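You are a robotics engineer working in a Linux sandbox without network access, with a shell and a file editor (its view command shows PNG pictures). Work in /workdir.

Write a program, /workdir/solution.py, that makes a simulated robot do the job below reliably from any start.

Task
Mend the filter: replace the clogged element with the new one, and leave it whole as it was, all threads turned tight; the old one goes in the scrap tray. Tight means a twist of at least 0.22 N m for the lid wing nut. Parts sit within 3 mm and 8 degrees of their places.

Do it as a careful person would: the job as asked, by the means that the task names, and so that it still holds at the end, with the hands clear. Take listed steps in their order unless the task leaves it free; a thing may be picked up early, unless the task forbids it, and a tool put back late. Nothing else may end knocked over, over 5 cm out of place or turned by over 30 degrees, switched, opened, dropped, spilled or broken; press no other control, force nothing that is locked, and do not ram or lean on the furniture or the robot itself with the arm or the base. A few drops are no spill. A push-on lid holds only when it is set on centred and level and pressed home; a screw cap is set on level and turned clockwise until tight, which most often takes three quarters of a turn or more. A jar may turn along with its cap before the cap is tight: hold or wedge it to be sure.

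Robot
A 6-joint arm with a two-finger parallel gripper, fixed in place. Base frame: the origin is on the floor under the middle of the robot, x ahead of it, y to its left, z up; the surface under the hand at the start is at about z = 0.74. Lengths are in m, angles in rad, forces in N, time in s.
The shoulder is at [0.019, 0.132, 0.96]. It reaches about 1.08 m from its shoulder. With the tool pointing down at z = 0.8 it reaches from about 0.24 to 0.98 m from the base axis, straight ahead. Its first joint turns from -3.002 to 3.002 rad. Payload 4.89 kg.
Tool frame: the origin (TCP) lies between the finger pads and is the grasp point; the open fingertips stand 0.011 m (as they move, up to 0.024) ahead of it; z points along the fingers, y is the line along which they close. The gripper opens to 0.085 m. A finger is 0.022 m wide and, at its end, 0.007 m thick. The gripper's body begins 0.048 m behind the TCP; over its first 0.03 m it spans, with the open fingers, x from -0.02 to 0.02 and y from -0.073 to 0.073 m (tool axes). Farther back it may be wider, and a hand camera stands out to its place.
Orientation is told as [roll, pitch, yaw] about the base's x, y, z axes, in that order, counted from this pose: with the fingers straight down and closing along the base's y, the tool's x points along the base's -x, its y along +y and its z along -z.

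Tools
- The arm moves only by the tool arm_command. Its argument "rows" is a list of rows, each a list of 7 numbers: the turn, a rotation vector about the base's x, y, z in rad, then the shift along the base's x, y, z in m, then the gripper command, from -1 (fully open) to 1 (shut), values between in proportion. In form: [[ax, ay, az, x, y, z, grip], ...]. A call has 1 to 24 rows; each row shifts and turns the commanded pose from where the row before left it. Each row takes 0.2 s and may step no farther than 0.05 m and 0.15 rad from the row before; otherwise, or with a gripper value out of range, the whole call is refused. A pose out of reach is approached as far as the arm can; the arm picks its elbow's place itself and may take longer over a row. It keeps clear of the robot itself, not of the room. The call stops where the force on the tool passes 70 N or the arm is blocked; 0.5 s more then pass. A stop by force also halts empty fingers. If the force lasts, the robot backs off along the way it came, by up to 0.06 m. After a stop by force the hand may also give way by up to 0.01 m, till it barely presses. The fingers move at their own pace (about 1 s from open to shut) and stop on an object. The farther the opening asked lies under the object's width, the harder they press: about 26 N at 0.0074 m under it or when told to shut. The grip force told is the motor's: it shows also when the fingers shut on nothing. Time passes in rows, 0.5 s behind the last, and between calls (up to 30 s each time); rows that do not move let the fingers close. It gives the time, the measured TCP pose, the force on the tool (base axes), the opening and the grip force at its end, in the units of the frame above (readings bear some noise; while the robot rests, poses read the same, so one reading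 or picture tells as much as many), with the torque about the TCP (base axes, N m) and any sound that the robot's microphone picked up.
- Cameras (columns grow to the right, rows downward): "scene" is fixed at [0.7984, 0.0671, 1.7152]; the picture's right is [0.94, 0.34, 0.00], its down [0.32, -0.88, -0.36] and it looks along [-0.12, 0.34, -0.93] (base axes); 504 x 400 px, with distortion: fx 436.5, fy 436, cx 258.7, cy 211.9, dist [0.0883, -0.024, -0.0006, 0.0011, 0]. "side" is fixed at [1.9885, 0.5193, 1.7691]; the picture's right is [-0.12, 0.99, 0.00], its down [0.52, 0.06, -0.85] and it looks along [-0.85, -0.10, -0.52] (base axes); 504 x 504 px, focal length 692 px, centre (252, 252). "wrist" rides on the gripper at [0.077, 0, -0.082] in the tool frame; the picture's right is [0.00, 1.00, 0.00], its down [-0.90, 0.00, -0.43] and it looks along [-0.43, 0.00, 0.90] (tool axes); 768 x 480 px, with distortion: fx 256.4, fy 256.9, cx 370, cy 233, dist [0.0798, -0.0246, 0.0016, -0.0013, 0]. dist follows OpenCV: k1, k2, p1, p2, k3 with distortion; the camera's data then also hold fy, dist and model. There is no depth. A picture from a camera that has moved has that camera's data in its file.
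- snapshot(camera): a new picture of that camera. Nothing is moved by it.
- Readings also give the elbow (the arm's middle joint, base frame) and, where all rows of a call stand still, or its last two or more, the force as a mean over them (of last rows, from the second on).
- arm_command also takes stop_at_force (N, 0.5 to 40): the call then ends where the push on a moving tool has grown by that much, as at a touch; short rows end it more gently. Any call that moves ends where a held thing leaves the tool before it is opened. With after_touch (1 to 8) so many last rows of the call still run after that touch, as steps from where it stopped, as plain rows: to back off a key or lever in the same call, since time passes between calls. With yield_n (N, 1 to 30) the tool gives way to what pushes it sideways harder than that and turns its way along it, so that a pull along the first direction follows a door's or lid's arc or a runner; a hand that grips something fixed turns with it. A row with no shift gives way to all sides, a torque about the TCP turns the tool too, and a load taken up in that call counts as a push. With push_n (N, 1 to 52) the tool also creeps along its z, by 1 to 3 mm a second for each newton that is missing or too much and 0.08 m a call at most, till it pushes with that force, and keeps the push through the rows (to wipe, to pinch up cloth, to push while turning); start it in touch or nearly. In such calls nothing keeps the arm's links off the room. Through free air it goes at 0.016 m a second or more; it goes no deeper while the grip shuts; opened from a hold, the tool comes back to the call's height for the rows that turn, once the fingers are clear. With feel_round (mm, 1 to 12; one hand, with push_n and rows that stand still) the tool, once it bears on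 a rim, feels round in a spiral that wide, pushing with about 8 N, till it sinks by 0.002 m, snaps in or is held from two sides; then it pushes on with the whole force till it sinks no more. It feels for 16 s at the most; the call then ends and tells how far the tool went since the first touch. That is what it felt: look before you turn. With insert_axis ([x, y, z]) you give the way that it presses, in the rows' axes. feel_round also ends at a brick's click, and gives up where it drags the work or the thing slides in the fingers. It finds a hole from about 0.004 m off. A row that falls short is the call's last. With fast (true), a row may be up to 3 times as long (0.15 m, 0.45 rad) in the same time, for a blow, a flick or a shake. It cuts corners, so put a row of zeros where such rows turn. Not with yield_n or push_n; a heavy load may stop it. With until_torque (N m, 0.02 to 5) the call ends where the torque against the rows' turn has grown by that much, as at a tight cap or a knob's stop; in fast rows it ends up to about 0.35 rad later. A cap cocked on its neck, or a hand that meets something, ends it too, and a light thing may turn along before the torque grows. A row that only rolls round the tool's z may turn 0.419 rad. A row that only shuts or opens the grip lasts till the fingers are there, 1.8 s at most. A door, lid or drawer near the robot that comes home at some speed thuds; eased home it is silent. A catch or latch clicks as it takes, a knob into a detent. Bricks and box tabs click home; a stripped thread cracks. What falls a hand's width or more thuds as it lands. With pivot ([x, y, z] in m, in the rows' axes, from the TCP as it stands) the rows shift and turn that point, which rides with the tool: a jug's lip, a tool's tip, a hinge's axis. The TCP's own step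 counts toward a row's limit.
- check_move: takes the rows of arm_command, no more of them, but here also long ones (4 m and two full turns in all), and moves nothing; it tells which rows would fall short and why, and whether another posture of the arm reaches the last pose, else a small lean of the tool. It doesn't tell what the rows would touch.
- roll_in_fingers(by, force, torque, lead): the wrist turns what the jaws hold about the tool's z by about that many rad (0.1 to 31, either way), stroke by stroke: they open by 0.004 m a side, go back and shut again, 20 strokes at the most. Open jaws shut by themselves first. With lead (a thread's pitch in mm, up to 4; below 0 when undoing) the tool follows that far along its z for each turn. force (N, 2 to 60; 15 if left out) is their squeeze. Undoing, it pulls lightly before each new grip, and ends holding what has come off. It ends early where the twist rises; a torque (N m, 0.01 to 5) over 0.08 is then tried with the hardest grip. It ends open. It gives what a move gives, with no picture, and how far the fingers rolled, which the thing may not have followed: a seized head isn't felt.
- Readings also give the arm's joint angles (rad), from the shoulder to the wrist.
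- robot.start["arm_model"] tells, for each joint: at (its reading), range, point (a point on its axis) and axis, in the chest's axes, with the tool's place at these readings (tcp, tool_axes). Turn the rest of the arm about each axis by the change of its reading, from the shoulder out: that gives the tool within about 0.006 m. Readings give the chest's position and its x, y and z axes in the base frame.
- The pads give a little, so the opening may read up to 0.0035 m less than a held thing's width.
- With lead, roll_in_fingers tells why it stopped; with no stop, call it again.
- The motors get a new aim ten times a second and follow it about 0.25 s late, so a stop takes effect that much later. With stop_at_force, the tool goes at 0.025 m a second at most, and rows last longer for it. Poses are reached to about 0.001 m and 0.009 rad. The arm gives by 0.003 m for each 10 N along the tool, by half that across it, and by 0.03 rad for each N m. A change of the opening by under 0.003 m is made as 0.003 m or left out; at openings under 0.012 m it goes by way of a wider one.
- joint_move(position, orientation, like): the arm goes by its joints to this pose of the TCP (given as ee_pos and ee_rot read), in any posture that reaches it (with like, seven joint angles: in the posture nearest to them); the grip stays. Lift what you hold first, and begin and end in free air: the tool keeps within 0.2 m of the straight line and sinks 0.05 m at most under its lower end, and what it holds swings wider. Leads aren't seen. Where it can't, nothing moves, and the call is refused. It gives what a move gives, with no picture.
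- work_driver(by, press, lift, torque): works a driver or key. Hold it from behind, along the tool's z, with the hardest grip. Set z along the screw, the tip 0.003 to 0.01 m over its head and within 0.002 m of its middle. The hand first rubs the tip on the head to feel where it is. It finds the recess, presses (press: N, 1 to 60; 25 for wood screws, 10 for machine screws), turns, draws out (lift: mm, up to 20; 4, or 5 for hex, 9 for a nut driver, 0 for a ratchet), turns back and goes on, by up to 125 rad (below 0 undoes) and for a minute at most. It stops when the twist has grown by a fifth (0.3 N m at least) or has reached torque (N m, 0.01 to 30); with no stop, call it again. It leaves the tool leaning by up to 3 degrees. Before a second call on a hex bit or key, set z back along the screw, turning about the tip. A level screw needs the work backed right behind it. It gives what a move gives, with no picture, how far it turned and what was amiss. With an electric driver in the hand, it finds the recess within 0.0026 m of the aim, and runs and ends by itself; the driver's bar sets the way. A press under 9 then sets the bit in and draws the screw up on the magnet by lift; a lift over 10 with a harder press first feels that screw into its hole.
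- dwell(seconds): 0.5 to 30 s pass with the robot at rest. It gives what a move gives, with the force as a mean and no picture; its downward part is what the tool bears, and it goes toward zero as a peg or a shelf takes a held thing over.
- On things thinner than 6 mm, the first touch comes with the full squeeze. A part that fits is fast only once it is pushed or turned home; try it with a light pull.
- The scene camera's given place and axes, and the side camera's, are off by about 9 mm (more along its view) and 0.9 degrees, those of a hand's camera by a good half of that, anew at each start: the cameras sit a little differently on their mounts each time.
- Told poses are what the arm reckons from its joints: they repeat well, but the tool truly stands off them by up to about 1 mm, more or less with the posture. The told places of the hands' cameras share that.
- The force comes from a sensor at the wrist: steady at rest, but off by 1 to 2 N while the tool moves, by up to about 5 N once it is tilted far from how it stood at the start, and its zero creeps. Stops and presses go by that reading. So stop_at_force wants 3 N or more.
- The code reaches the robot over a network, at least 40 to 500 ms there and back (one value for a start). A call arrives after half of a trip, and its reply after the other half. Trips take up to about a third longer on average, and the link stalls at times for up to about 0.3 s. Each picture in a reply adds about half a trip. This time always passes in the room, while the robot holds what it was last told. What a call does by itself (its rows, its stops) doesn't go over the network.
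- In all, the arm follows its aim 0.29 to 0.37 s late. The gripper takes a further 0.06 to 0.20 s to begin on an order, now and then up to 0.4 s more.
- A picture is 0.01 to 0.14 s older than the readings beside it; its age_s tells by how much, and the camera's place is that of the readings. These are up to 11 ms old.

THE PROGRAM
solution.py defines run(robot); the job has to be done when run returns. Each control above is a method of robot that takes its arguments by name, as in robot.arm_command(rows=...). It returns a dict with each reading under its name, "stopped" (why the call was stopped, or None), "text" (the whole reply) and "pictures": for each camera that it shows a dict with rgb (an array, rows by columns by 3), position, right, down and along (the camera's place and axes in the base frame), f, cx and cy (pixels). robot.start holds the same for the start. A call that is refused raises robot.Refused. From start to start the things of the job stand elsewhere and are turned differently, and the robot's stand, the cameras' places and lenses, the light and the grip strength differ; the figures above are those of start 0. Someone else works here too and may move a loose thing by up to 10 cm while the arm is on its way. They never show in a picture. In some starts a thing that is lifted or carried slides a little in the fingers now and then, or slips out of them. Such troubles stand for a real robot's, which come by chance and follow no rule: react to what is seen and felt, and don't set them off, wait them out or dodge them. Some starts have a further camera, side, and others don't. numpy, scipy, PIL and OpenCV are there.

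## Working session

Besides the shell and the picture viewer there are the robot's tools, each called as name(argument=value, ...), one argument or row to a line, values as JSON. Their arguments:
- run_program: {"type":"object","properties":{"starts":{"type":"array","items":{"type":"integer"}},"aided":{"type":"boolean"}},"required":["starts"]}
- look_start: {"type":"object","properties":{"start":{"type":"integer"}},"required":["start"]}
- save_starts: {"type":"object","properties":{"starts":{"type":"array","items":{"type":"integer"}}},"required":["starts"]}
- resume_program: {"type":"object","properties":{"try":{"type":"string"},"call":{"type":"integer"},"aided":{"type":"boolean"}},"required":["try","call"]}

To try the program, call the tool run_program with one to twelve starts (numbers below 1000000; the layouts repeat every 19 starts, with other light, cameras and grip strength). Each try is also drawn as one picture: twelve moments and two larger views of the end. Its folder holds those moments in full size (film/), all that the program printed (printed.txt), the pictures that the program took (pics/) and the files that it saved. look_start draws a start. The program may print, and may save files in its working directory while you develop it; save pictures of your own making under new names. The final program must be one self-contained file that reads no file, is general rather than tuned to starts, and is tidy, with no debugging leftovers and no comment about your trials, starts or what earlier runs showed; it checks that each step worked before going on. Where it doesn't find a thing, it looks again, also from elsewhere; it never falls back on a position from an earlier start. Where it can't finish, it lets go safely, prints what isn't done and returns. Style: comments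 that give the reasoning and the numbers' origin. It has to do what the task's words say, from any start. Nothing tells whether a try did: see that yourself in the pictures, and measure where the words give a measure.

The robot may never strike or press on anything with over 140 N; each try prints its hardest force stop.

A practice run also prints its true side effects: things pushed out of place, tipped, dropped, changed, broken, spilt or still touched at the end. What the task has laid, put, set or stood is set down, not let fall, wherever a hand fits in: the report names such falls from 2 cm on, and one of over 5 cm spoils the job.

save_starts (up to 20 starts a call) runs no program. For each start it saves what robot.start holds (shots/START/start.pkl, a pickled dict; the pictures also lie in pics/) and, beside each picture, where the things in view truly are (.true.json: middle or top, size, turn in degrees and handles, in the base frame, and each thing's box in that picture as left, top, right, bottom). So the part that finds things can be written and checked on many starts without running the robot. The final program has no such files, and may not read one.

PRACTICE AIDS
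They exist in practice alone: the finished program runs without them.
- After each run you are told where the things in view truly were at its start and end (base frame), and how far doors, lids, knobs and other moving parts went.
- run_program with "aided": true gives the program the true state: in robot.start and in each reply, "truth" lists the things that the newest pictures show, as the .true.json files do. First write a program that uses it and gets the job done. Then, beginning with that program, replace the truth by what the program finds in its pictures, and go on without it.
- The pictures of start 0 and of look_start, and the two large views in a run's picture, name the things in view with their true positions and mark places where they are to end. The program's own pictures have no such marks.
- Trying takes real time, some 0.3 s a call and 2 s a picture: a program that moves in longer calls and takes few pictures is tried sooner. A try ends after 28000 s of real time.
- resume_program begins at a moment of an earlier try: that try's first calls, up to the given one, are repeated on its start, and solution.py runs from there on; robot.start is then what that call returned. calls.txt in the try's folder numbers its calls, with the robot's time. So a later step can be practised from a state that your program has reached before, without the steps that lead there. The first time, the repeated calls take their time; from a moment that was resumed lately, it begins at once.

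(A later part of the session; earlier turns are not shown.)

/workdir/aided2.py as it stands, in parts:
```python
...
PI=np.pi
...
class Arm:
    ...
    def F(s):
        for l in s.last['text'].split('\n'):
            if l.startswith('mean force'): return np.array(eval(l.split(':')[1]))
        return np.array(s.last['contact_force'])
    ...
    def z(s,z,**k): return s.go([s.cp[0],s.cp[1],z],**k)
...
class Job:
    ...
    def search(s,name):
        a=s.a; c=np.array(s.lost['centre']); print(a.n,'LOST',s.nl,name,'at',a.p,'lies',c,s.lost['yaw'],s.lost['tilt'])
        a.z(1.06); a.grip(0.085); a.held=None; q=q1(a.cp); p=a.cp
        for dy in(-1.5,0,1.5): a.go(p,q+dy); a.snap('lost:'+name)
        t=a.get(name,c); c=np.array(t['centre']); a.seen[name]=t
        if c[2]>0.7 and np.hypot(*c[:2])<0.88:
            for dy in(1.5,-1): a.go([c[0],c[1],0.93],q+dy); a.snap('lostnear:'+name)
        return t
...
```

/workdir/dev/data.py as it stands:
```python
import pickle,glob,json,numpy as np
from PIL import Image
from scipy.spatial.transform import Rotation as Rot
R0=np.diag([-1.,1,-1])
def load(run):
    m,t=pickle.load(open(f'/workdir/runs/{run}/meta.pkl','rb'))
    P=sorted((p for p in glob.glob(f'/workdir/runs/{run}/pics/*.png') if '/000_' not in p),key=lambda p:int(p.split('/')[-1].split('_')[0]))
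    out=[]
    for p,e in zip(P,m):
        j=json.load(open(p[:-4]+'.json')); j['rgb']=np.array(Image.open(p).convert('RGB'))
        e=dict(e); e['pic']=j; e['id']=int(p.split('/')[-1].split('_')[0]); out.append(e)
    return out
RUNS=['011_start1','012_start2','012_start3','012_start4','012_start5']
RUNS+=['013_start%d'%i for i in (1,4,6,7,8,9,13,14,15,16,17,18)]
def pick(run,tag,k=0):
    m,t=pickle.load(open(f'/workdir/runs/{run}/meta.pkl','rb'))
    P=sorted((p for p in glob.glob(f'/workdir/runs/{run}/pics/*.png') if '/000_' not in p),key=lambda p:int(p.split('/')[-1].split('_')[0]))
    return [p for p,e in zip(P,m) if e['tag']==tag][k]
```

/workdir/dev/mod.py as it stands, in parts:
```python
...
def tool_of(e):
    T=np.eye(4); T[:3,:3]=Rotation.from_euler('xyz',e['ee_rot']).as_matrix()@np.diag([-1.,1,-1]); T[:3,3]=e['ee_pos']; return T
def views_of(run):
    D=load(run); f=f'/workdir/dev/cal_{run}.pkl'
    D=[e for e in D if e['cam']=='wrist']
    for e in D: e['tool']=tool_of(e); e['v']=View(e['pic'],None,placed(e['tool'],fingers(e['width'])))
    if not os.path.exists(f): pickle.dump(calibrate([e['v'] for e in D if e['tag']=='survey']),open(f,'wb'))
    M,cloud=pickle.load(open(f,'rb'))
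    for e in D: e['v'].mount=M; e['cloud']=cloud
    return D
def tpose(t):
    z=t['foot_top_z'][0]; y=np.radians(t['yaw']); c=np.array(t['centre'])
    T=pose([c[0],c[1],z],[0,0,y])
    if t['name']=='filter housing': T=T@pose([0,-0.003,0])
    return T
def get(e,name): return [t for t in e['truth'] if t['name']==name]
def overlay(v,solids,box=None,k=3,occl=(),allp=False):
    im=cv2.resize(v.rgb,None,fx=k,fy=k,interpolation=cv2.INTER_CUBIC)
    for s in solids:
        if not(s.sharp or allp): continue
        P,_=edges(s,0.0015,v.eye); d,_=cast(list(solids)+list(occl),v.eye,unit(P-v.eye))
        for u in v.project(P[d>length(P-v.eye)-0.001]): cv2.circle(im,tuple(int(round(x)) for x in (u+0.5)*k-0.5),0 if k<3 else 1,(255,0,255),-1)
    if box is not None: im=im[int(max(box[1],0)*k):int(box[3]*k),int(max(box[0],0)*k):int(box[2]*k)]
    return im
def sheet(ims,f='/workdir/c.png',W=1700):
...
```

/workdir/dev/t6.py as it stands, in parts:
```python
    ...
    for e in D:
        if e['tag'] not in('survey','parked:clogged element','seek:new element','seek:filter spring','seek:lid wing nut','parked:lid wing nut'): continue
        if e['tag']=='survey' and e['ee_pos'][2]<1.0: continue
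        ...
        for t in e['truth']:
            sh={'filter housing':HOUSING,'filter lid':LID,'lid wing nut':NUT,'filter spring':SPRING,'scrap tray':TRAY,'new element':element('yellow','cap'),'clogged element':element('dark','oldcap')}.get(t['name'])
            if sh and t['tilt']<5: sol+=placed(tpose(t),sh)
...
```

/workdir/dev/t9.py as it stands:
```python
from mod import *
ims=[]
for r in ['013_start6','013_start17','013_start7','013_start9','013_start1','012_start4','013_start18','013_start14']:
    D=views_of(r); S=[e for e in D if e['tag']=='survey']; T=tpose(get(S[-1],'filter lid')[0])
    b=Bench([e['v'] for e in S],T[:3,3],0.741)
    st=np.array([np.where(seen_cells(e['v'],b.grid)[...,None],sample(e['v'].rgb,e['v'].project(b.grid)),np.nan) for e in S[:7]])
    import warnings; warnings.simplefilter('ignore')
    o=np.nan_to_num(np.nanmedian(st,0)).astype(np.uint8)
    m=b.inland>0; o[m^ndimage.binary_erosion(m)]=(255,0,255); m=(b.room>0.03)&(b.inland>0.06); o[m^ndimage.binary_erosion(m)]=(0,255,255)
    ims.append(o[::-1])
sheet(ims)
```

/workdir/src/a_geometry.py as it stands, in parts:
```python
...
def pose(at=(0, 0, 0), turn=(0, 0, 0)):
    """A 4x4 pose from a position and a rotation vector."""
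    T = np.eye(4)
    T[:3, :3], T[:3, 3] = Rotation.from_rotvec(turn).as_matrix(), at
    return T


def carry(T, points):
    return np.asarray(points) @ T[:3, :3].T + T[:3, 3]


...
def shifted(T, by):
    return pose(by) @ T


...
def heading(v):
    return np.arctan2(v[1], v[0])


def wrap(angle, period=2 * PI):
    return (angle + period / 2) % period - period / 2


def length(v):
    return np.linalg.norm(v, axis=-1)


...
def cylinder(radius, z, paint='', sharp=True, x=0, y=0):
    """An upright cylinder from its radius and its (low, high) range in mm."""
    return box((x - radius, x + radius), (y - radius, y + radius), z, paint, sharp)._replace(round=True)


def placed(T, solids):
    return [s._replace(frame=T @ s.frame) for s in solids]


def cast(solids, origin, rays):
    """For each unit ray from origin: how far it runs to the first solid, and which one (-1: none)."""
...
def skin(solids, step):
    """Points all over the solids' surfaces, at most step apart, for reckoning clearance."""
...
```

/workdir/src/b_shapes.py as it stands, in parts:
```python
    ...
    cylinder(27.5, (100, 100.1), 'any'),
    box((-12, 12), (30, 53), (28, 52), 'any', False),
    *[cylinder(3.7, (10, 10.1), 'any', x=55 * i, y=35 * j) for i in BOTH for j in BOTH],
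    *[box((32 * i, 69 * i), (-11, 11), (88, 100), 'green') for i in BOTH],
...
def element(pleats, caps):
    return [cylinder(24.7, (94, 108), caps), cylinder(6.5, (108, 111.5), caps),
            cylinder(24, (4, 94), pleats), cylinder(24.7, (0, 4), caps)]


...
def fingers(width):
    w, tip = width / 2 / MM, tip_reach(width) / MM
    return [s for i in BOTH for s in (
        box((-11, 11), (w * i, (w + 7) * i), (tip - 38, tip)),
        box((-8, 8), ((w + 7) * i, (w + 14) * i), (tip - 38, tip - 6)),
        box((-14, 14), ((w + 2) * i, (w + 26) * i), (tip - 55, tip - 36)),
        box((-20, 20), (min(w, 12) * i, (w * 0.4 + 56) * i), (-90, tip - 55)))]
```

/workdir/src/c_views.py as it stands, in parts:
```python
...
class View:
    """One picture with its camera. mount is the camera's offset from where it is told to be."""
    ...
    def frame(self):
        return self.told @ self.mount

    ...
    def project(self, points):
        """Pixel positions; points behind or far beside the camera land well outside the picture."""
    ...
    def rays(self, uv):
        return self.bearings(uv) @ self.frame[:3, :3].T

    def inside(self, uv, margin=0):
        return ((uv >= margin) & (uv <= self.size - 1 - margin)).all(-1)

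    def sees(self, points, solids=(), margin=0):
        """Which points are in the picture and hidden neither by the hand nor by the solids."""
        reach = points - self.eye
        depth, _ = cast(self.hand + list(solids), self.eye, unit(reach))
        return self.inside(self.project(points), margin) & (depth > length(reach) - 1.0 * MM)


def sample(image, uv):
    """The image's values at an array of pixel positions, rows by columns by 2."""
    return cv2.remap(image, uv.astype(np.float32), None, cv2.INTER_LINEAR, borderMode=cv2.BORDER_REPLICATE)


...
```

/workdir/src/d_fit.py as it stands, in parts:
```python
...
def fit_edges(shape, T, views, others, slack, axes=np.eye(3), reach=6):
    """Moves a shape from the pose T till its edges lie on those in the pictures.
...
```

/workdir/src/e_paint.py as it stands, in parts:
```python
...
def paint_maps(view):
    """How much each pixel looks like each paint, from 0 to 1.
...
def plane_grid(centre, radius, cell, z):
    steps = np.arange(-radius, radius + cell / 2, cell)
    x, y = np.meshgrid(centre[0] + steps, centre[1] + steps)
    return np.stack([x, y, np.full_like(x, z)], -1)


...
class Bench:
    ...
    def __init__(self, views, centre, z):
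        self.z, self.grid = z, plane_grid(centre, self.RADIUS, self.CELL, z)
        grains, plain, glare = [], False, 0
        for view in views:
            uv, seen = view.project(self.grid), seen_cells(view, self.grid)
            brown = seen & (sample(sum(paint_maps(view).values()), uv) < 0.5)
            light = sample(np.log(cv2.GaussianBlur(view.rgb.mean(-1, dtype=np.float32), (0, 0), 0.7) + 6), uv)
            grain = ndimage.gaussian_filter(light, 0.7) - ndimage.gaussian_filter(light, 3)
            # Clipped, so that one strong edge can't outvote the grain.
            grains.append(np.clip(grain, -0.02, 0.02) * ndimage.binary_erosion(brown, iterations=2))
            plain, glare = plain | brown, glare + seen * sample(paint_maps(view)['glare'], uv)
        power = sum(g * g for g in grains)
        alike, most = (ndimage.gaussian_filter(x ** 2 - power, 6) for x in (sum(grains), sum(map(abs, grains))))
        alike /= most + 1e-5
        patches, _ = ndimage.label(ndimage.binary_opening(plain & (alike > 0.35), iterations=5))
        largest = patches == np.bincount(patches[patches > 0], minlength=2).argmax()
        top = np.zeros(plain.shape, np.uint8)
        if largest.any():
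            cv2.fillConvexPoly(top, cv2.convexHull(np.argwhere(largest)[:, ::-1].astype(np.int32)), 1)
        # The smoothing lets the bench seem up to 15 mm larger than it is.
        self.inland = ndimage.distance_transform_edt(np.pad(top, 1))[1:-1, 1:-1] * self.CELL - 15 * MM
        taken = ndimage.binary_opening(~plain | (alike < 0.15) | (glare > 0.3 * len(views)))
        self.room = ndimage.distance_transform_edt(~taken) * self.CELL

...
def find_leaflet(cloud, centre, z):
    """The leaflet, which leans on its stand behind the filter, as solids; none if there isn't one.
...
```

View /workdir/c.png

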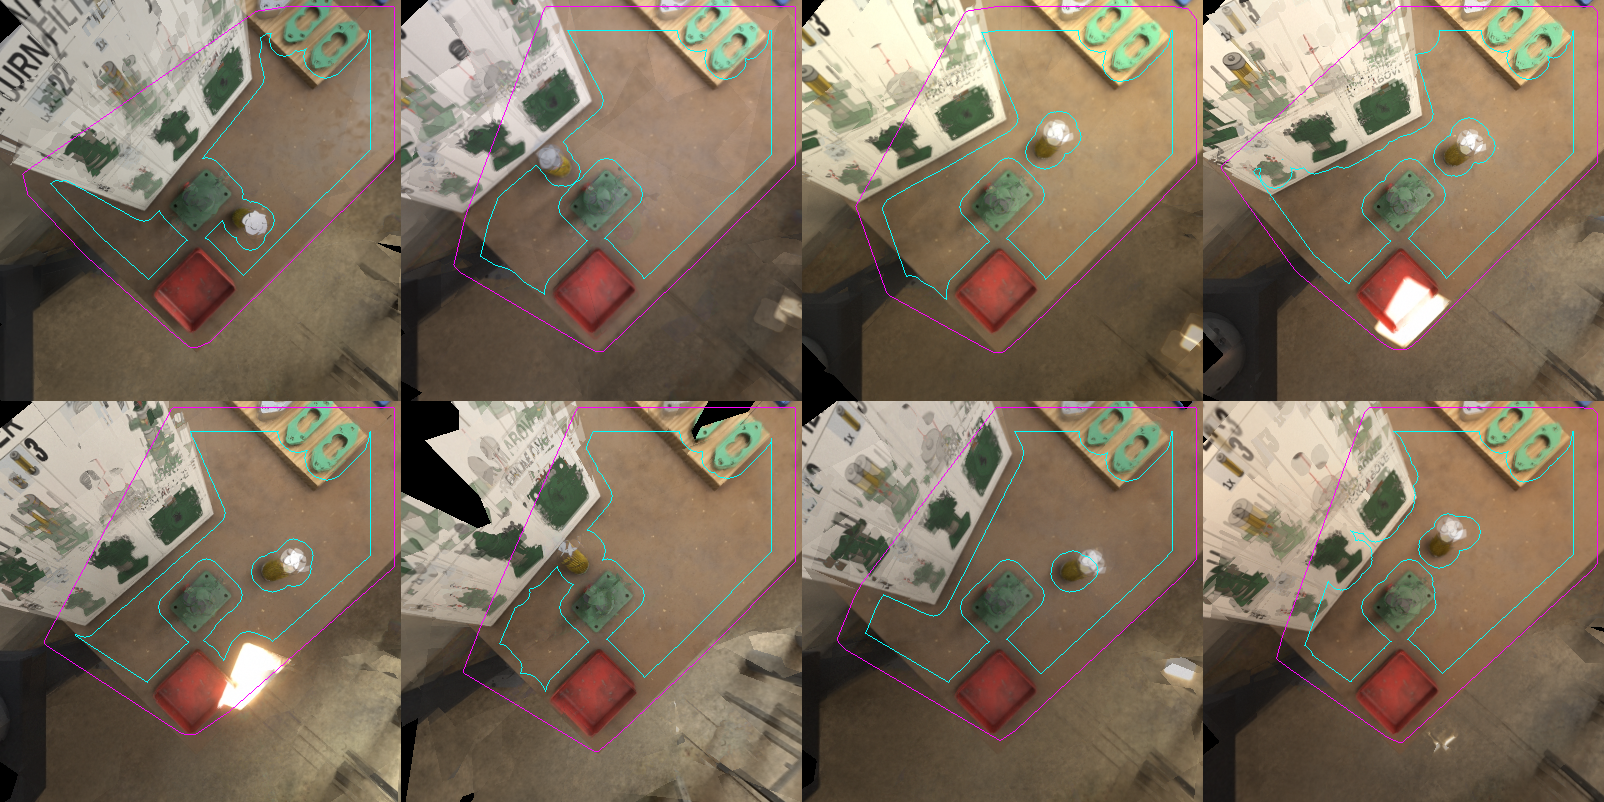

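```bash
cd /workdir; python3 - <<'E'
s=open('src/e_paint.py').read()
s=s.replace('''            grain = ndimage.gaussian_filter(light, 0.7) - ndimage.gaussian_filter(light, 3)
            # Clipped, so that one strong edge can't outvote the grain.
            grains.append(np.clip(grain, -0.02, 0.02) * ndimage.binary_erosion(brown, iterations=2))
''','''            grain = ndimage.gaussian_filter(light, 0.6) - ndimage.gaussian_filter(light, 1.5)
            # Only the sign counts, so that one strong edge can't outvote the grain.
            grains.append(np.sign(grain) * ndimage.binary_erosion(brown, iterations=2))
''')
s=s.replace("alike /= most + 1e-5","alike /= most + 2").replace("alike > 0.35","alike > 0.13").replace("alike < 0.15","alike < 0.06")
s=s.replace("        patches, _","        self.alike=alike\n        patches, _")
open('src/e_paint.py','w').write(s)
E
cd dev; sed -i 's/    ims.append(o\[::-1\])/    o[...,2]=np.maximum(o[...,2],np.uint8(np.clip(b.alike*3,0,1)*255)); ims.append(o[::-1])/' t9.py; python3 t9.py
```

```text
(no output)
```

View /workdir/c.png

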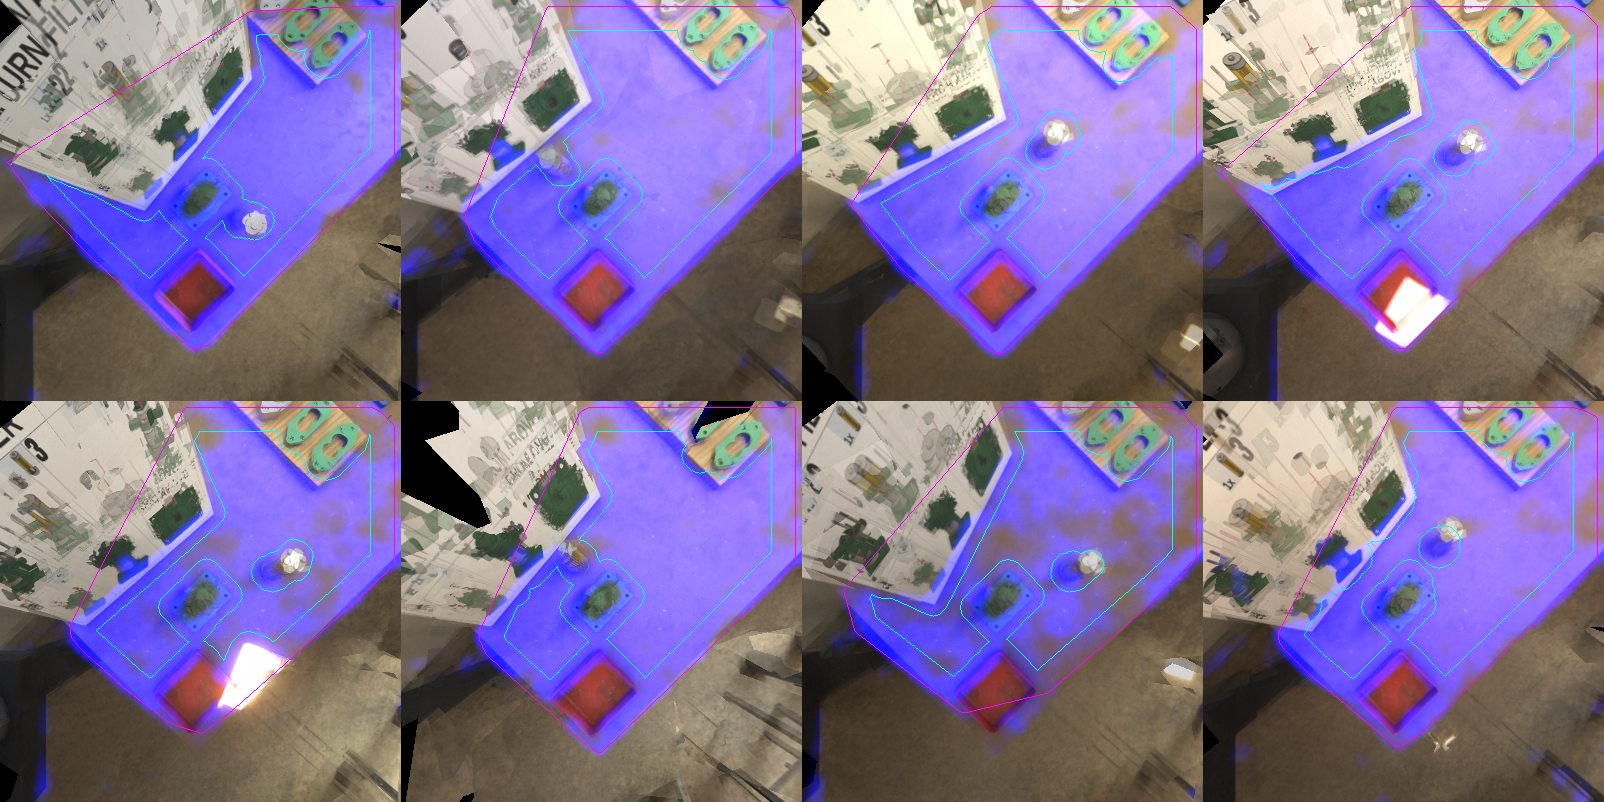

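```bash
cd /workdir; sed -i '/self.alike=alike/d' src/e_paint.py; cat > src/f_search.py <<'E'


# ----------------------------------------------------------------------------- finding things

class Kind(NamedTuple):
    """A kind of part. Its origin is the middle of its underside, z its axis."""
    name: str
    shape: list
    height: float
    radius: float       # half its greatest width
    period: float       # it looks the same after this turn about its axis; 0 if it is round
    side: float = 0     # the height of its axis when it lies on its side; 0 if it can't

    def middle(self, T):
        return carry(T, Z * self.height / 2)

    def rests(self):
        """Its poses at rest, in a frame on the support under its middle."""
        poses = [pose(turn=a * Z) for a in np.arange(0, self.period or 0.1, PI / 12)]
        if self.side:
            lying = pose(self.side * Z, PI / 2 * X) @ pose(-self.height / 2 * Z)
            poses += [pose(turn=a * Z) @ lying for a in np.arange(0, 2 * PI, PI / 12)]
        return poses


def pixel_grid(low, high, stride):
    return np.stack(np.meshgrid(*(np.arange(a, b, stride) for a, b in zip(low, high))), -1).astype(float)


def clue_maps(view, shape, others):
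    """The picture's maps of a shape's paints, less what the hand and known things account for."""
    paints = {s.paint for s in shape} - {'any'}
    known = view.hand + list(others)
    uv = pixel_grid((0.5, 0.5), view.size, 2)
    _, index = cast(known, view.eye, view.rays(uv.reshape(-1, 2)))
    alike = np.array([s.paint in paints | {'any', ''} for s in known] + [False])[index].reshape(uv.shape[:2])
    free = ~cv2.resize(ndimage.binary_dilation(alike).astype(np.uint8), tuple(view.size)).astype(bool)
    return {paint: paint_maps(view)[paint] * free for paint in paints}, free


def match(view, clues, solids, play=0):
    """How well the solids' paints agree with the picture, at the best shift of up to play metres.

    The score is the mean of the right paint inside their outline, less that in a band around it.
    Gives the score and the pixel shift.
    """
    corners = view.project(skin(solids, 1.0))
    extent = np.ptp(corners, axis=0).max()
    if extent > 900 or not view.inside(corners.mean(0)):
        return -1, np.zeros(2)
    stride = max(1.0, extent / 50)
    band = max(2, round(0.1 * extent / stride))
    low, high = corners.min(0) - band * stride, corners.max(0) + band * stride
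    uv = pixel_grid(low, high, stride)
    index = cast(solids, view.eye, view.rays(uv.reshape(-1, 2)))[1].reshape(uv.shape[:2])
    painted = np.array([s.paint for s in solids] + ['any'])[index]
    around = ndimage.binary_dilation(index >= 0, iterations=band) & (index < 0)
    cells = int(play * view.focal[0] / length(solids[0].frame[:3, 3] - view.eye) / stride)
    wide = uv[0, 0] + stride * (pixel_grid((0, 0), np.add(uv.shape[1::-1], 2 * cells), 1) - cells)
    score = 0
    for paint, clue in clues.items():
        weights = (painted == paint) / ((painted != 'any').sum() + 1) - around / (around.sum() + 1)
        seen = sample(clue, wide) * view.inside(wide)
        score = score + cv2.matchTemplate(seen.astype(np.float32), weights.astype(np.float32), cv2.TM_CCORR)
    _, best, _, at = cv2.minMaxLoc(score)
    return best, (np.array(at) - cells) * stride


RESTING = (10 * MM, 10 * MM, 0.3 * MM, 0.002, 0.002, 0.3)


def search(kind, views, others, centre, radius, z):
    """Poses in which the pictures show a part resting at the height z near centre, the best first.

    Each comes with its colour score and the share of its edges that are borne out.
    """
    size = max(kind.radius, kind.height / 2)
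    clues = [clue_maps(view, kind.shape, others) for view in views]
    cell = max(size / 8, 2 * MM)
    grid = plane_grid(centre, radius + size, cell, z + min(kind.height / 2, kind.side * 1.5 or 1))
    sums, counts = 0, 0.5
    for view, (maps, free) in zip(views, clues):
        uv = view.project(grid)
        seen = view.inside(uv) * sample(free.astype(np.float32), uv)
        sums, counts = sums + seen * sample(np.maximum.reduce(list(maps.values())), uv), counts + seen
    blobs = np.subtract(*(ndimage.gaussian_filter(sums / counts, s * size / cell) for s in (0.35, 1.0)))
    peaks = (blobs == ndimage.maximum_filter(blobs, int(size / cell) | 1)) & (blobs > 0.02)
    peaks &= length(grid[..., :2] - centre[:2]) < radius
    guesses = []
    for seed in grid[peaks][np.argsort(-blobs[peaks])[:6]]:
        # The picture that shows the blob most plainly proposes the pose.
        def plainness(k):
            uv = views[k].project(seed + (skin([cylinder(size / MM / 2, (-1, 1))], size / 2)))[None]
            return (views[k].inside(uv) * sample(np.maximum.reduce(list(clues[k][0].values())), uv)).mean()
        k = max(range(len(views)), key=lambda k: plainness(k) / length(views[k].eye - seed))
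        view, tries = views[k], []
        for rest in kind.rests():
            T = pose((*seed[:2], z)) @ rest
            score, shift = match(view, clues[k][0], placed(T, kind.shape), 0.8 * size)
            middle = kind.middle(T)
            ray = view.rays(view.project(middle) + shift)[0]
            tries.append((score, shifted(T, view.eye + ray * (middle[2] - view.eye[2]) / ray[2] - middle)))
        tries.sort(key=lambda t: -t[0])
        standing = [[t for t in tries if (t[1][2, 2] > 0.5) == up] for up in (True, False)]
        guesses += standing[0][:1] + standing[1][:2]
    found = []
    for _, T in sorted(guesses, key=lambda t: -t[0])[:6]:
        good = [k for k, view in enumerate(views) if view.sees(kind.middle(T)[None], others, 10)[0]]
        if good:
            T, support = fit_edges(kind.shape, T, [views[k] for k in good], others, RESTING)
            colour = np.mean([match(views[k], clues[k][0], placed(T, kind.shape))[0] for k in good])
            found.append((T, colour, support))
    return sorted(found, key=lambda f: -f[1] - f[2])


def stack(*layers):
    return [s for T, shape in layers for s in placed(T, shape)]


STUDS = [pose((58 * MM * i, 0, 136 * MM)) for i in BOTH]
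LID_SEAT = pose(100 * MM * Z)
KINDS = dict(
    closed=Kind('closed filter', HOUSING + placed(LID_SEAT, LID), 158 * MM, 70 * MM, PI),
    housing=Kind('housing', HOUSING, 150 * MM, 70 * MM, PI),
    lid=Kind('lid', LID, 58 * MM, 69 * MM, PI),
    nut=Kind('wing nut', NUT, 21 * MM, 20 * MM, PI, 8.3 * MM),
    spring=Kind('spring', SPRING, 13 * MM, 10.6 * MM, 0, 10.6 * MM),
    old=Kind('clogged element', element('dark', 'any'), 112 * MM, 24.7 * MM, 0, 24.7 * MM),
    new=Kind('new element', element('yellow', 'steel'), 112 * MM, 24.7 * MM, 0, 24.7 * MM),
    tray=Kind('scrap tray', TRAY, 35 * MM, 75 * MM, PI))
E
cd dev; cat >> mod.py <<'E'
NAMES={'filter housing':'housing','filter lid':'lid','lid wing nut':'nut','filter spring':'spring','scrap tray':'tray','new element':'new','clogged element':'old'}
def world(D,k):
    """truth parts at snapshot k (carrying forward unseen ones)"""
    W={}
    for e in D[:k+1]:
        nuts=get(e,'lid wing nut')
        for t in e['truth']:
            n=NAMES.get(t['name'])
            if n and n!='nut': W[n]=t
        if len(nuts)==2: W['nut0'],W['nut1']=nuts
        elif nuts:
            c=min(('nut0','nut1'),key=lambda q:length(np.subtract(W[q]['centre'],nuts[0]['centre'])) if q in W else 0.05); W[c]=nuts[0]
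    return W
def kind(n): return KINDS[n.rstrip('01')]
def solids_of(W,skip=()): return [s for n,t in W.items() if n not in skip and t['tilt']<20 for s in placed(tpose(t),kind(n).shape)]
E
cat > t10.py <<'E'
from mod import *
import time
for r in RUNS[int(sys.argv[1])::2]:
    D=views_of(r); S=[e for e in D if e['tag']=='survey']; W=world(D,len(S)-1); H=tpose(W['lid']); H[2,3]=0.74
    V=[e['v'] for e in S[:7:2]]; L=find_leaflet(D[0]['cloud'],H[:3,3],0.74); out=r[4:].ljust(8); oth=list(L)
    for n,k in(('lid','closed'),('tray','tray'),('new','new')):
        t=time.time(); F=search(KINDS[k],V,oth,H[:3,3]+[0.05,-0.05,0],0.45,0.74); T,c,s=F[0]; oth+=placed(T,KINDS[k].shape)
        nxt=[f for f in F if length(f[0][:3,3]-T[:3,3])>0.02 or f[0][2,2]<0.5]
        out+=f"| {k} {((T[:2,3]-W[n]['centre'][:2])*1000).round(1)} {np.degrees(wrap(heading(T[:,0])-PI/4,PI))*(n!='new'):.1f} c{c:.2f} s{s:.2f} 2nd {np.array(nxt[0][1:] if nxt else [])} {time.time()-t:.1f}s "
    print(out)
E
export OMP_NUM_THREADS=1 OPENBLAS_NUM_THREADS=1; python3 t10.py 0 > o0.txt 2>&1 & python3 t10.py 1 > o1.txt 2>&1; wait; cat o0.txt o1.txt
```

```text
start1  | closed [0.1 0.4] -0.2 c0.83 s0.54 2nd [0.13 0.12] 0.6s | tray [ 0.  -0.2] 0.0 c0.80 s0.36 2nd [] 0.2s | new [0.5 0.9] -0.0 c0.80 s0.67 2nd [0.23 0.23] 0.9s 
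start3  | closed [ 0.6 -0.5] 0.1 c0.86 s0.43 2nd [0.17 0.2 ] 0.5s | tray [-0.9 -2.8] 0.3 c0.88 s0.38 2nd [] 0.2s | new [-175.5  -39.8] -0.0 c0.05 s0.09 2nd [0.   0.06] 0.7s 
start5  | closed [0.6 0.2] -0.2 c0.85 s0.54 2nd [-0.24  0.19] 0.5s | tray [-0.1  0. ] 0.1 c0.87 s0.44 2nd [] 0.2s | new [ 0.5 -0.7] -0.0 c0.81 s0.67 2nd [0.29 0.18] 0.8s 
start4  | closed [ 1.3 -0.3] -0.0 c0.85 s0.57 2nd [0.22 0.21] 0.5s | tray [ 1.  -0.4] 0.2 c0.96 s0.38 2nd [] 0.2s | new [0.7 0.3] -0.0 c0.81 s0.58 2nd [0.1  0.15] 0.9s 
start7  | closed [-0.5 -0.5] 0.1 c0.85 s0.55 2nd [0.14 0.22] 0.5s | tray [-0.6 -2.7] 1.1 c0.95 s0.37 2nd [] 0.2s | new [-0.7 -0.4] -0.0 c0.73 s0.57 2nd [0.1  0.16] 0.7s 
start9  | closed [ 0.3 -0.9] -0.0 c0.86 s0.60 2nd [0.27 0.21] 0.5s | tray [-8.5  7.1] 0.9 c0.59 s0.29 2nd [] 0.2s | new [ 0.9 -0.2] -0.0 c0.79 s0.65 2nd [0.13 0.23] 0.8s 
start14 | closed [ 0.3 -0.1] 0.0 c0.77 s0.55 2nd [0.17 0.2 ] 0.5s | tray [-0.9 -2. ] 0.9 c0.95 s0.37 2nd [] 0.2s | new [-0.7 -0.3] -0.0 c0.83 s0.57 2nd [0.15 0.16] 0.8s 
start16 | closed [-0.9 -0.1] -0.2 c0.85 s0.55 2nd [0.23 0.18] 0.6s | tray [-2.  -1.9] 0.5 c0.95 s0.39 2nd [] 0.2s | new [-0.3 -0.5] -0.0 c0.82 s0.55 2nd [0.01 0.24] 0.8s 
start18 | closed [-0.4  0.1] -0.3 c0.84 s0.47 2nd [0.09 0.16] 0.5s | tray [-2.5 -2.2] 0.3 c0.95 s0.35 2nd [] 0.3s | new [ 0.6 -0.5] -0.0 c0.75 s0.52 2nd [0.15 0.15] 0.8s 
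start2  | closed [1.3 1.1] 0.1 c0.88 s0.53 2nd [0.17 0.14] 0.5s | tray [2.1 1.1] 0.5 c0.88 s0.47 2nd [] 0.2s | new [0.9 1.1] -0.0 c0.79 s0.66 2nd [0.14 0.13] 0.8s 
start4  | closed [ 1.4 -0.4] 0.0 c0.87 s0.52 2nd [0.22 0.2 ] 0.5s | tray [1.9 0.6] 0.4 c0.93 s0.41 2nd [] 0.2s | new [ 0.8 -0.1] -0.0 c0.66 s0.57 2nd [0.21 0.21] 0.8s 
start1  | closed [0.  0.3] -0.2 c0.82 s0.56 2nd [0.24 0.15] 0.5s | tray [ 0.1 -0.3] 0.5 c0.87 s0.36 2nd [] 0.3s | new [0.2 0.8] -0.0 c0.80 s0.66 2nd [0.2  0.19] 0.8s 
start6  | closed [0.3 1.3] 0.2 c0.85 s0.51 2nd [0.23 0.17] 0.5s | tray [0.9 0.5] 0.3 c0.96 s0.40 2nd [] 0.2s | new [0.4 1. ] -0.0 c0.85 s0.53 2nd [0.22 0.2 ] 0.8s 
start8  | closed [-0.6 -0.2] 0.2 c0.85 s0.62 2nd [0.21 0.18] 0.5s | tray [ 0.5 -1.5] 0.8 c0.96 s0.41 2nd [] 0.2s | new [0.2 0.2] -0.0 c0.76 s0.65 2nd [0.2  0.22] 0.8s 
start13 | closed [-0.3  0. ] 0.0 c0.86 s0.51 2nd [0.28 0.16] 0.5s | tray [-0.9 -1.5] 0.7 c0.95 s0.37 2nd [] 0.2s | new [ 0.4 -0.2] -0.0 c0.71 s0.66 2nd [0.   0.24] 0.7s 
start15 | closed [0.6 0.1] -0.1 c0.86 s0.57 2nd [0.26 0.14] 0.5s | tray [-0.5 -1.4] 0.8 c0.96 s0.38 2nd [] 0.2s | new [-0.4 -0.7] -0.0 c0.81 s0.58 2nd [0.17 0.16] 0.9s 
start17 | closed [-1.9 -0.1] -0.0 c0.84 s0.48 2nd [0.19 0.14] 0.5s | tray [-3.5 -1.9] 1.1 c0.95 s0.33 2nd [] 0.2s | new [-2.4  1.7] -0.0 c0.76 s0.45 2nd [0.09 0.09] 0.8s 
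```

```bash
cd /workdir/dev; cat > t11.py <<'E'
from mod import *
r='012_start3'
D=views_of(r); S=[e for e in D if e['tag']=='survey']; W=world(D,len(S)-1); H=tpose(W['lid']); H[2,3]=0.74
V=[e['v'] for e in S[:7:2]]; L=find_leaflet(D[0]['cloud'],H[:3,3],0.74); oth=L+solids_of(W,['new'])
F=search(KINDS['new'],V,oth,H[:3,3]+[0.05,-0.05,0],0.45,0.74); print([(f[0][:3,3],f[1:]) for f in F],W['new'])
ims=[]
for v in V:
    m,free=clue_maps(v,KINDS['new'].shape,oth); ims.append(cv2.resize(np.uint8(255*np.dstack([m['yellow'],m['steel'],~free*0.5])),None,fx=.5,fy=.5))
    print(match(v,m,placed(tpose(W['new']),KINDS['new'].shape)))
sheet(ims)
E
python3 t11.py
```

```text
[(array([ 0.73, -0.09,  0.76]), (np.float64(0.0), 0.0700166432187268)), (array([ 0.76, -0.07,  0.76]), (np.float64(0.0), 0.057116793887889455)), (array([0.66, 0.39, 0.76]), (np.float64(-0.04146270314231515), 0.07931298829657436)), (array([0.69, 0.38, 0.76]), (np.float64(-0.05003381334245205), 0.07774161447643842))] {'name': 'new element', 'centre': [0.678, 0.313, 0.796], 'size': [0.05, 0.049, 0.112], 'yaw': 15.0, 'tilt': 0, 'foot_top_z': [0.74, 0.852]}
(0.6884011626243591, array([0., 0.]))
(0.6731314063072205, array([0., 0.]))
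(0.7584915161132812, array([0., 0.]))
(0.5912238359451294, array([0., 0.]))
```

View /workdir/c.png

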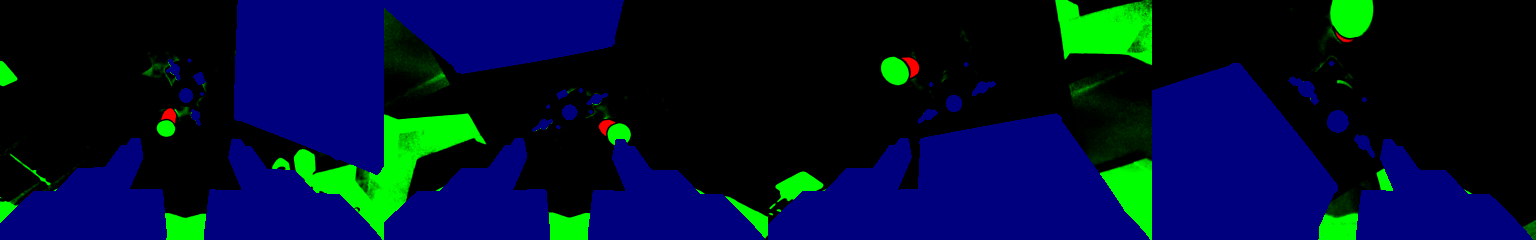

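```bash
cd /workdir; python3 - <<'E'
s=open('src/f_search.py').read()
a=s.index('def search('); b=s.index('def stack(')
s=s[:a]+'''def blobs(views, clues, paint, size, centre, radius, z):
    """The middles of the clearest spots of a paint, about size in radius, on the level z."""
    cell = max(size / 6, 2 * MM)
    grid = plane_grid(centre, radius + size, cell, z)
    sums, counts = 0, 0.5
    for view, (maps, free) in zip(views, clues):
        uv = view.project(grid)
        seen = view.inside(uv) * sample(free.astype(np.float32), uv)
        sums, counts = sums + seen * sample(maps[paint], uv), counts + seen
    spot = np.subtract(*(ndimage.gaussian_filter(sums / counts, s * size / cell) for s in (0.4, 1.1)))
    peaks = (spot == ndimage.maximum_filter(spot, int(size / cell) | 1)) & (spot > 0.02)
    peaks &= length(grid[..., :2] - centre[:2]) < radius
    return grid[peaks][np.argsort(-spot[peaks])[:6]]


def search(kind, views, others, centre, radius, z):
    """Poses in which the pictures show a part resting at the height z near centre, the best first.

    Each comes with its colour score and the share of its edges that are borne out.
    """
    size = max(kind.radius, kind.height / 2)
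    clues = [clue_maps(view, kind.shape, others) for view in views]
    seeds = []
    for paint in sorted(clues[0][0]):
        level = max((s for s in kind.shape if s.paint == paint), key=lambda s: s.half.prod()).frame[2, 3]
        for seed in blobs(views, clues, paint, kind.radius, centre, radius, z + level):
            if all(length((seed - other)[:2]) > kind.radius for other, _ in seeds):
                seeds.append((seed, paint))
    guesses = []
    for seed, paint in seeds:
        # The picture that shows the spot most plainly proposes the pose.
        patch = plane_grid(seed, kind.radius / 2, kind.radius / 8, seed[2])
        plain = [(view.inside(view.project(patch)) * sample(maps[paint], view.project(patch))).mean()
                 * view.inside(view.project(seed), 40) / length(view.eye - seed) ** 0.5
                 for view, (maps, _) in zip(views, clues)]
        view, maps, tries = views[np.argmax(plain)], clues[np.argmax(plain)][0], []
        for rest in kind.rests():
            T = pose((*seed[:2], z)) @ rest
            score, shift = match(view, maps, placed(T, kind.shape), size)
            middle = kind.middle(T)
            ray = view.rays(view.project(middle) + shift)[0]
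            tries.append((score, shifted(T, view.eye + ray * (middle[2] - view.eye[2]) / ray[2] - middle)))
        tries.sort(key=lambda t: -t[0])
        guesses += [t for t in tries if upright(t[1])][:1] + [t for t in tries if not upright(t[1])][:2]

    def judge(T):
        good = [k for k, view in enumerate(views) if view.sees(kind.middle(T)[None], others, 10)[0]]
        scores = [match(views[k], clues[k][0], placed(T, kind.shape), size / 8)[0] for k in good]
        return sum(scores) / max(len(good), 1), [views[k] for k in good]

    found = []
    for T in sorted((T for score, T in guesses if score > 0.1), key=lambda T: -judge(T)[0])[:5]:
        if judge(T)[1]:
            T, support = fit_edges(kind.shape, T, judge(T)[1], others, RESTING)
            found.append((T, judge(T)[0], support))
    return sorted(found, key=lambda f: -f[1] - f[2])


def upright(T):
    return T[2, 2] > np.cos(0.3)


'''+s[b:]
open('src/f_search.py','w').write(s)
s=open('src/b_shapes.py').read()
s=s.replace("(-90, tip - 55)))]","(-90, tip - 55)))] + [\n        box((-22, 22), (-40, 40), (-80, -48)), cylinder(40, (-150, -72))]")
s=s.replace("    box((-12, 12), (30, 53), (28, 52), 'any', False),\n","    box((-12, 12), (-53, 53), (28, 52), 'any', False),\n")
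open('src/b_shapes.py','w').write(s)
E
cd dev; cat > t12.py <<'E'
from mod import *
import time
# search for parked / dropped parts in single views
for r in RUNS[int(sys.argv[1])::2]:
    D=views_of(r); S=[e for e in D if e['tag']=='survey']; W=world(D,len(S)-1); H=tpose(W['lid']); H[2,3]=0.74
    L=find_leaflet(D[0]['cloud'],H[:3,3],0.74); out=r[2:].replace('start','').ljust(5)
    jobs=[(len(S)-1,'new',[e['v'] for e in S[:7:2]],0.45)]
    for k,e in enumerate(D):
        tag=e['tag'].split(':')
        if tag[0] in('seek','lostnear') or (tag[0]=='lost' and (len(tag)==1 or D[k-2]['tag']==e['tag'])):
            n=NAMES[tag[1]] if len(tag)>1 else 'nut'; W=world(D,k)
            if n=='nut': n=min(('nut0','nut1'),key=lambda q:length(np.subtract(W[q]['centre'],e['ee_pos'])[:2]))
            if W[n]['foot_top_z'][0]<0.745: jobs.append((k,n,[x['v'] for x in D[k-2:k+1]] if tag[0]=='lost' and len(tag)>1 else [e['v']],0.3 if tag[0]=='lost' else 0.15))
    for k,n,V,rad in jobs:
        W=world(D,k); c=np.array(W[n]['centre']); K=kind(n)
        F=search(K,V,L+solids_of(W,[n]),c+[0.04,-0.04,0],rad,0.74)
        if not F: out+=f'| {n} NONE '; continue
        T,cs,s=F[0]; nxt=[f for f in F if length(K.middle(f[0])-K.middle(T))>K.radius or upright(f[0])!=upright(T)]
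        err=length((K.middle(T)-c)[:2])*1000
        out+=f"|{n[:3]}{'' if upright(T) else '(L)'} {err:.1f}{'!!' if err>2.5 else ''} {cs*100:.0f},{s*100:.0f}/{sum(nxt[0][1:])*100 if nxt else 0:.0f} "
    print(out)
E
export OMP_NUM_THREADS=1 OPENBLAS_NUM_THREADS=1; time (python3 t12.py 0 > o0.txt 2>&1 & python3 t12.py 1 > o1.txt 2>&1; wait); cat o0.txt o1.txt
```

```text
1_1  |new 1.0 82,67/39 |nut 0.4 70,67/62 
2_3  |new 0.8 74,48/40 |new 0.3 85,53/0 |spr 0.7 67,72/75 |lid 0.3 94,65/0 |nut 0.5 64,62/70 |nut 0.9 66,62/69 
2_5  |new 0.9 81,67/43 |new 0.3 86,59/37 |nut(L) 319.7!! 37,6/40 
3_4  |new 0.8 81,57/34 
3_7  |new 0.8 81,56/40 |new 0.7 87,56/0 |spr 0.8 63,74/65 |lid 0.3 93,67/0 |lid 0.5 94,66/0 |nut 0.1 64,66/70 |nut 0.6 67,66/71 
3_9  |new 0.9 82,65/36 |new 1.1 88,60/0 |spr 0.7 62,83/104 |lid 0.9 94,71/0 |nut 0.3 74,75/66 |nut 1.0 73,77/82 
3_14 |new 0.8 84,57/50 |nut 0.7 67,70/71 |nut 0.4 82,71/66 |nut 0.1 76,65/77 |new 0.2 89,49/0 |spr 0.3 65,80/60 |lid 0.8 68,66/0 |nut 0.5 67,66/64 |nut 0.3 74,66/74 
3_16 |new 0.6 83,55/55 |new 0.5 87,51/28 |spr 0.7 66,78/77 |spr 0.8 51,83/76 |spr 0.6 59,80/67 |spr 0.5 51,81/70 
3_18 |new 0.7 81,52/34 |new 0.4 86,51/32 |spr 0.3 67,64/76 |lid 0.2 94,61/0 |nut 0.3 66,60/70 |nut 0.4 66,63/74 
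2_2  |new 1.4 82,67/58 |new 1.5 89,61/0 |spr 1.6 64,83/84 |lid 2.3 94,70/0 |nut 1.2 72,76/73 |nut 1.3 78,76/69 
2_4  |new 0.8 66,57/38 |nut(L) 1.9 71,49/85 
3_1  |new 0.8 83,66/42 |new 1.4 87,59/35 |spr(L) 98.7!! 60,60/97 |lid 0.6 94,70/0 |lid 1.1 93,68/72 |lid 1.3 95,70/0 |lid 1.2 96,70/0 
3_6  |new 1.1 85,53/25 |new 0.9 88,54/0 |new 1.0 81,55/11 |new 0.5 83,55/0 |new 0.9 89,59/0 
3_8  |new 0.3 78,65/44 
3_13 |new 0.4 76,66/37 |new 0.3 84,58/0 |spr 0.4 61,79/88 |lid 0.8 80,66/0 |nut 0.6 72,71/67 |nut 0.3 59,66/77 
3_15 |new 0.8 84,58/36 |new 0.8 87,51/0 |spr 0.4 69,81/71 |lid 0.5 93,69/0 |nut 0.3 66,70/73 |nut 0.8 73,68/72 
3_17 |new 2.8!! 78,45/45 |new 1.0 86,52/0 |spr 1.2 61,68/88 |lid 1.7 93,62/0 |nut 0.9 62,59/71 |nut 1.6 74,59/68 
real	0m32.622s
user	0m58.689s
sys	0m0.772s
```

```bash
cd /workdir/dev; cat > t11.py <<'E'
from mod import *
r='013_start1'
D=views_of(r); k=[i for i,e in enumerate(D) if e['tag']=='seek:filter spring'][0]; W=world(D,k); v=D[k]['v']; c=np.array(W['spring']['centre'])
oth=solids_of(W,['spring']); F=search(KINDS['spring'],[v],oth,c+[0.04,-0.04,0],0.15,0.74); print([(f[0][:3,3],upright(f[0]),np.array(f[1:])) for f in F],c)
m,free=clue_maps(v,SPRING,oth); b=[200,80,560,340]
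sheet([overlay(v,[s for f in F[:2] for s in placed(f[0],SPRING)],b,2),cv2.resize(np.uint8(255*np.dstack([paint_maps(v)['glare'],m['steel'],~free*0.5]))[80:340,200:560],None,fx=2,fy=2)])
E
python3 t11.py
```

```text
[(array([0.61, 0.04, 0.75]), np.False_, array([0.6, 0.6])), (array([0.62, 0.03, 0.75]), np.False_, array([0.58, 0.54])), (array([0.83, 0.11, 0.75]), np.False_, array([0.59, 0.38])), (array([0.83, 0.11, 0.75]), np.False_, array([0.6 , 0.32])), (array([0.81, 0.1 , 0.75]), np.False_, array([0.48, 0.27]))] [0.65 0.13 0.75]
```

View /workdir/c.png

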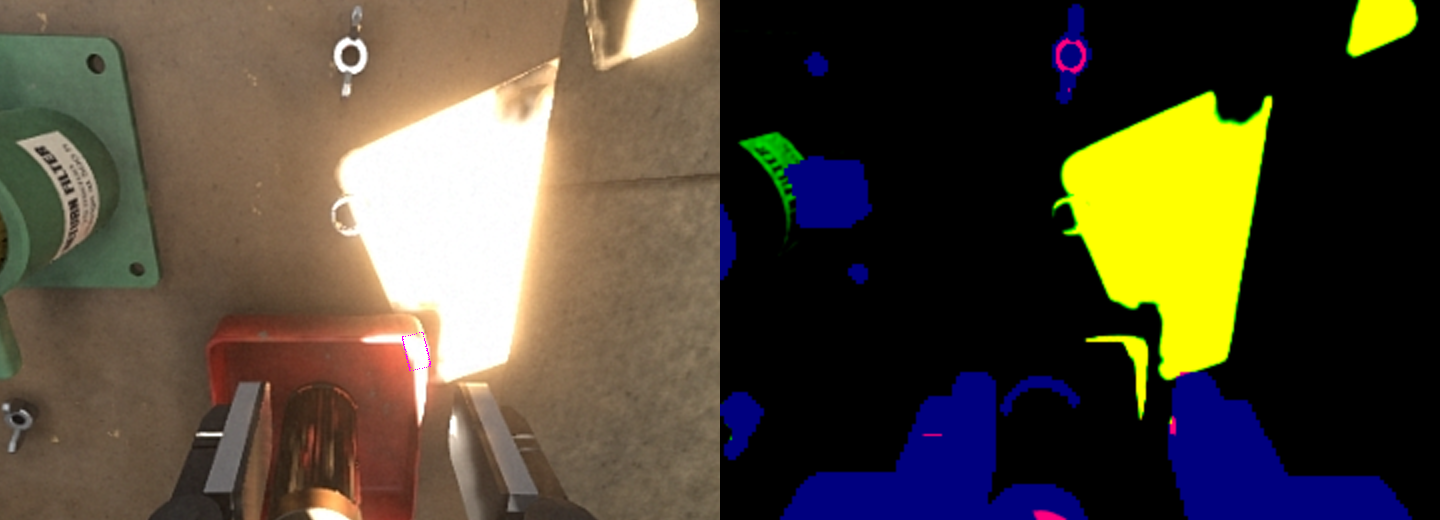

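```bash
cd /workdir/dev; cat > t13.py <<'E'
from mod import *
ims=[]
HAND=fingers(0.085)+[box((38,100),(-24,24),(-115,-78))]
for i in (0,3,5,9,12,16,7,10):
    s=pickle.load(open(f'/workdir/shots/{i}/start.pkl','rb')); T=tool_of(s)
    for cam in('side','scene'):
        v=View(s['pictures'][cam]); b=around(v,T[:3,3]+[0,0,0.1],70 if cam=='side' else 105)
        if v.inside(v.project(T[:3,3]),30) and len(ims)<8: ims.append(overlay(v,placed(T,HAND),b,3 if cam=='side' else 2))
sheet(ims)
E
python3 t13.py
```

```text
(no output)
```

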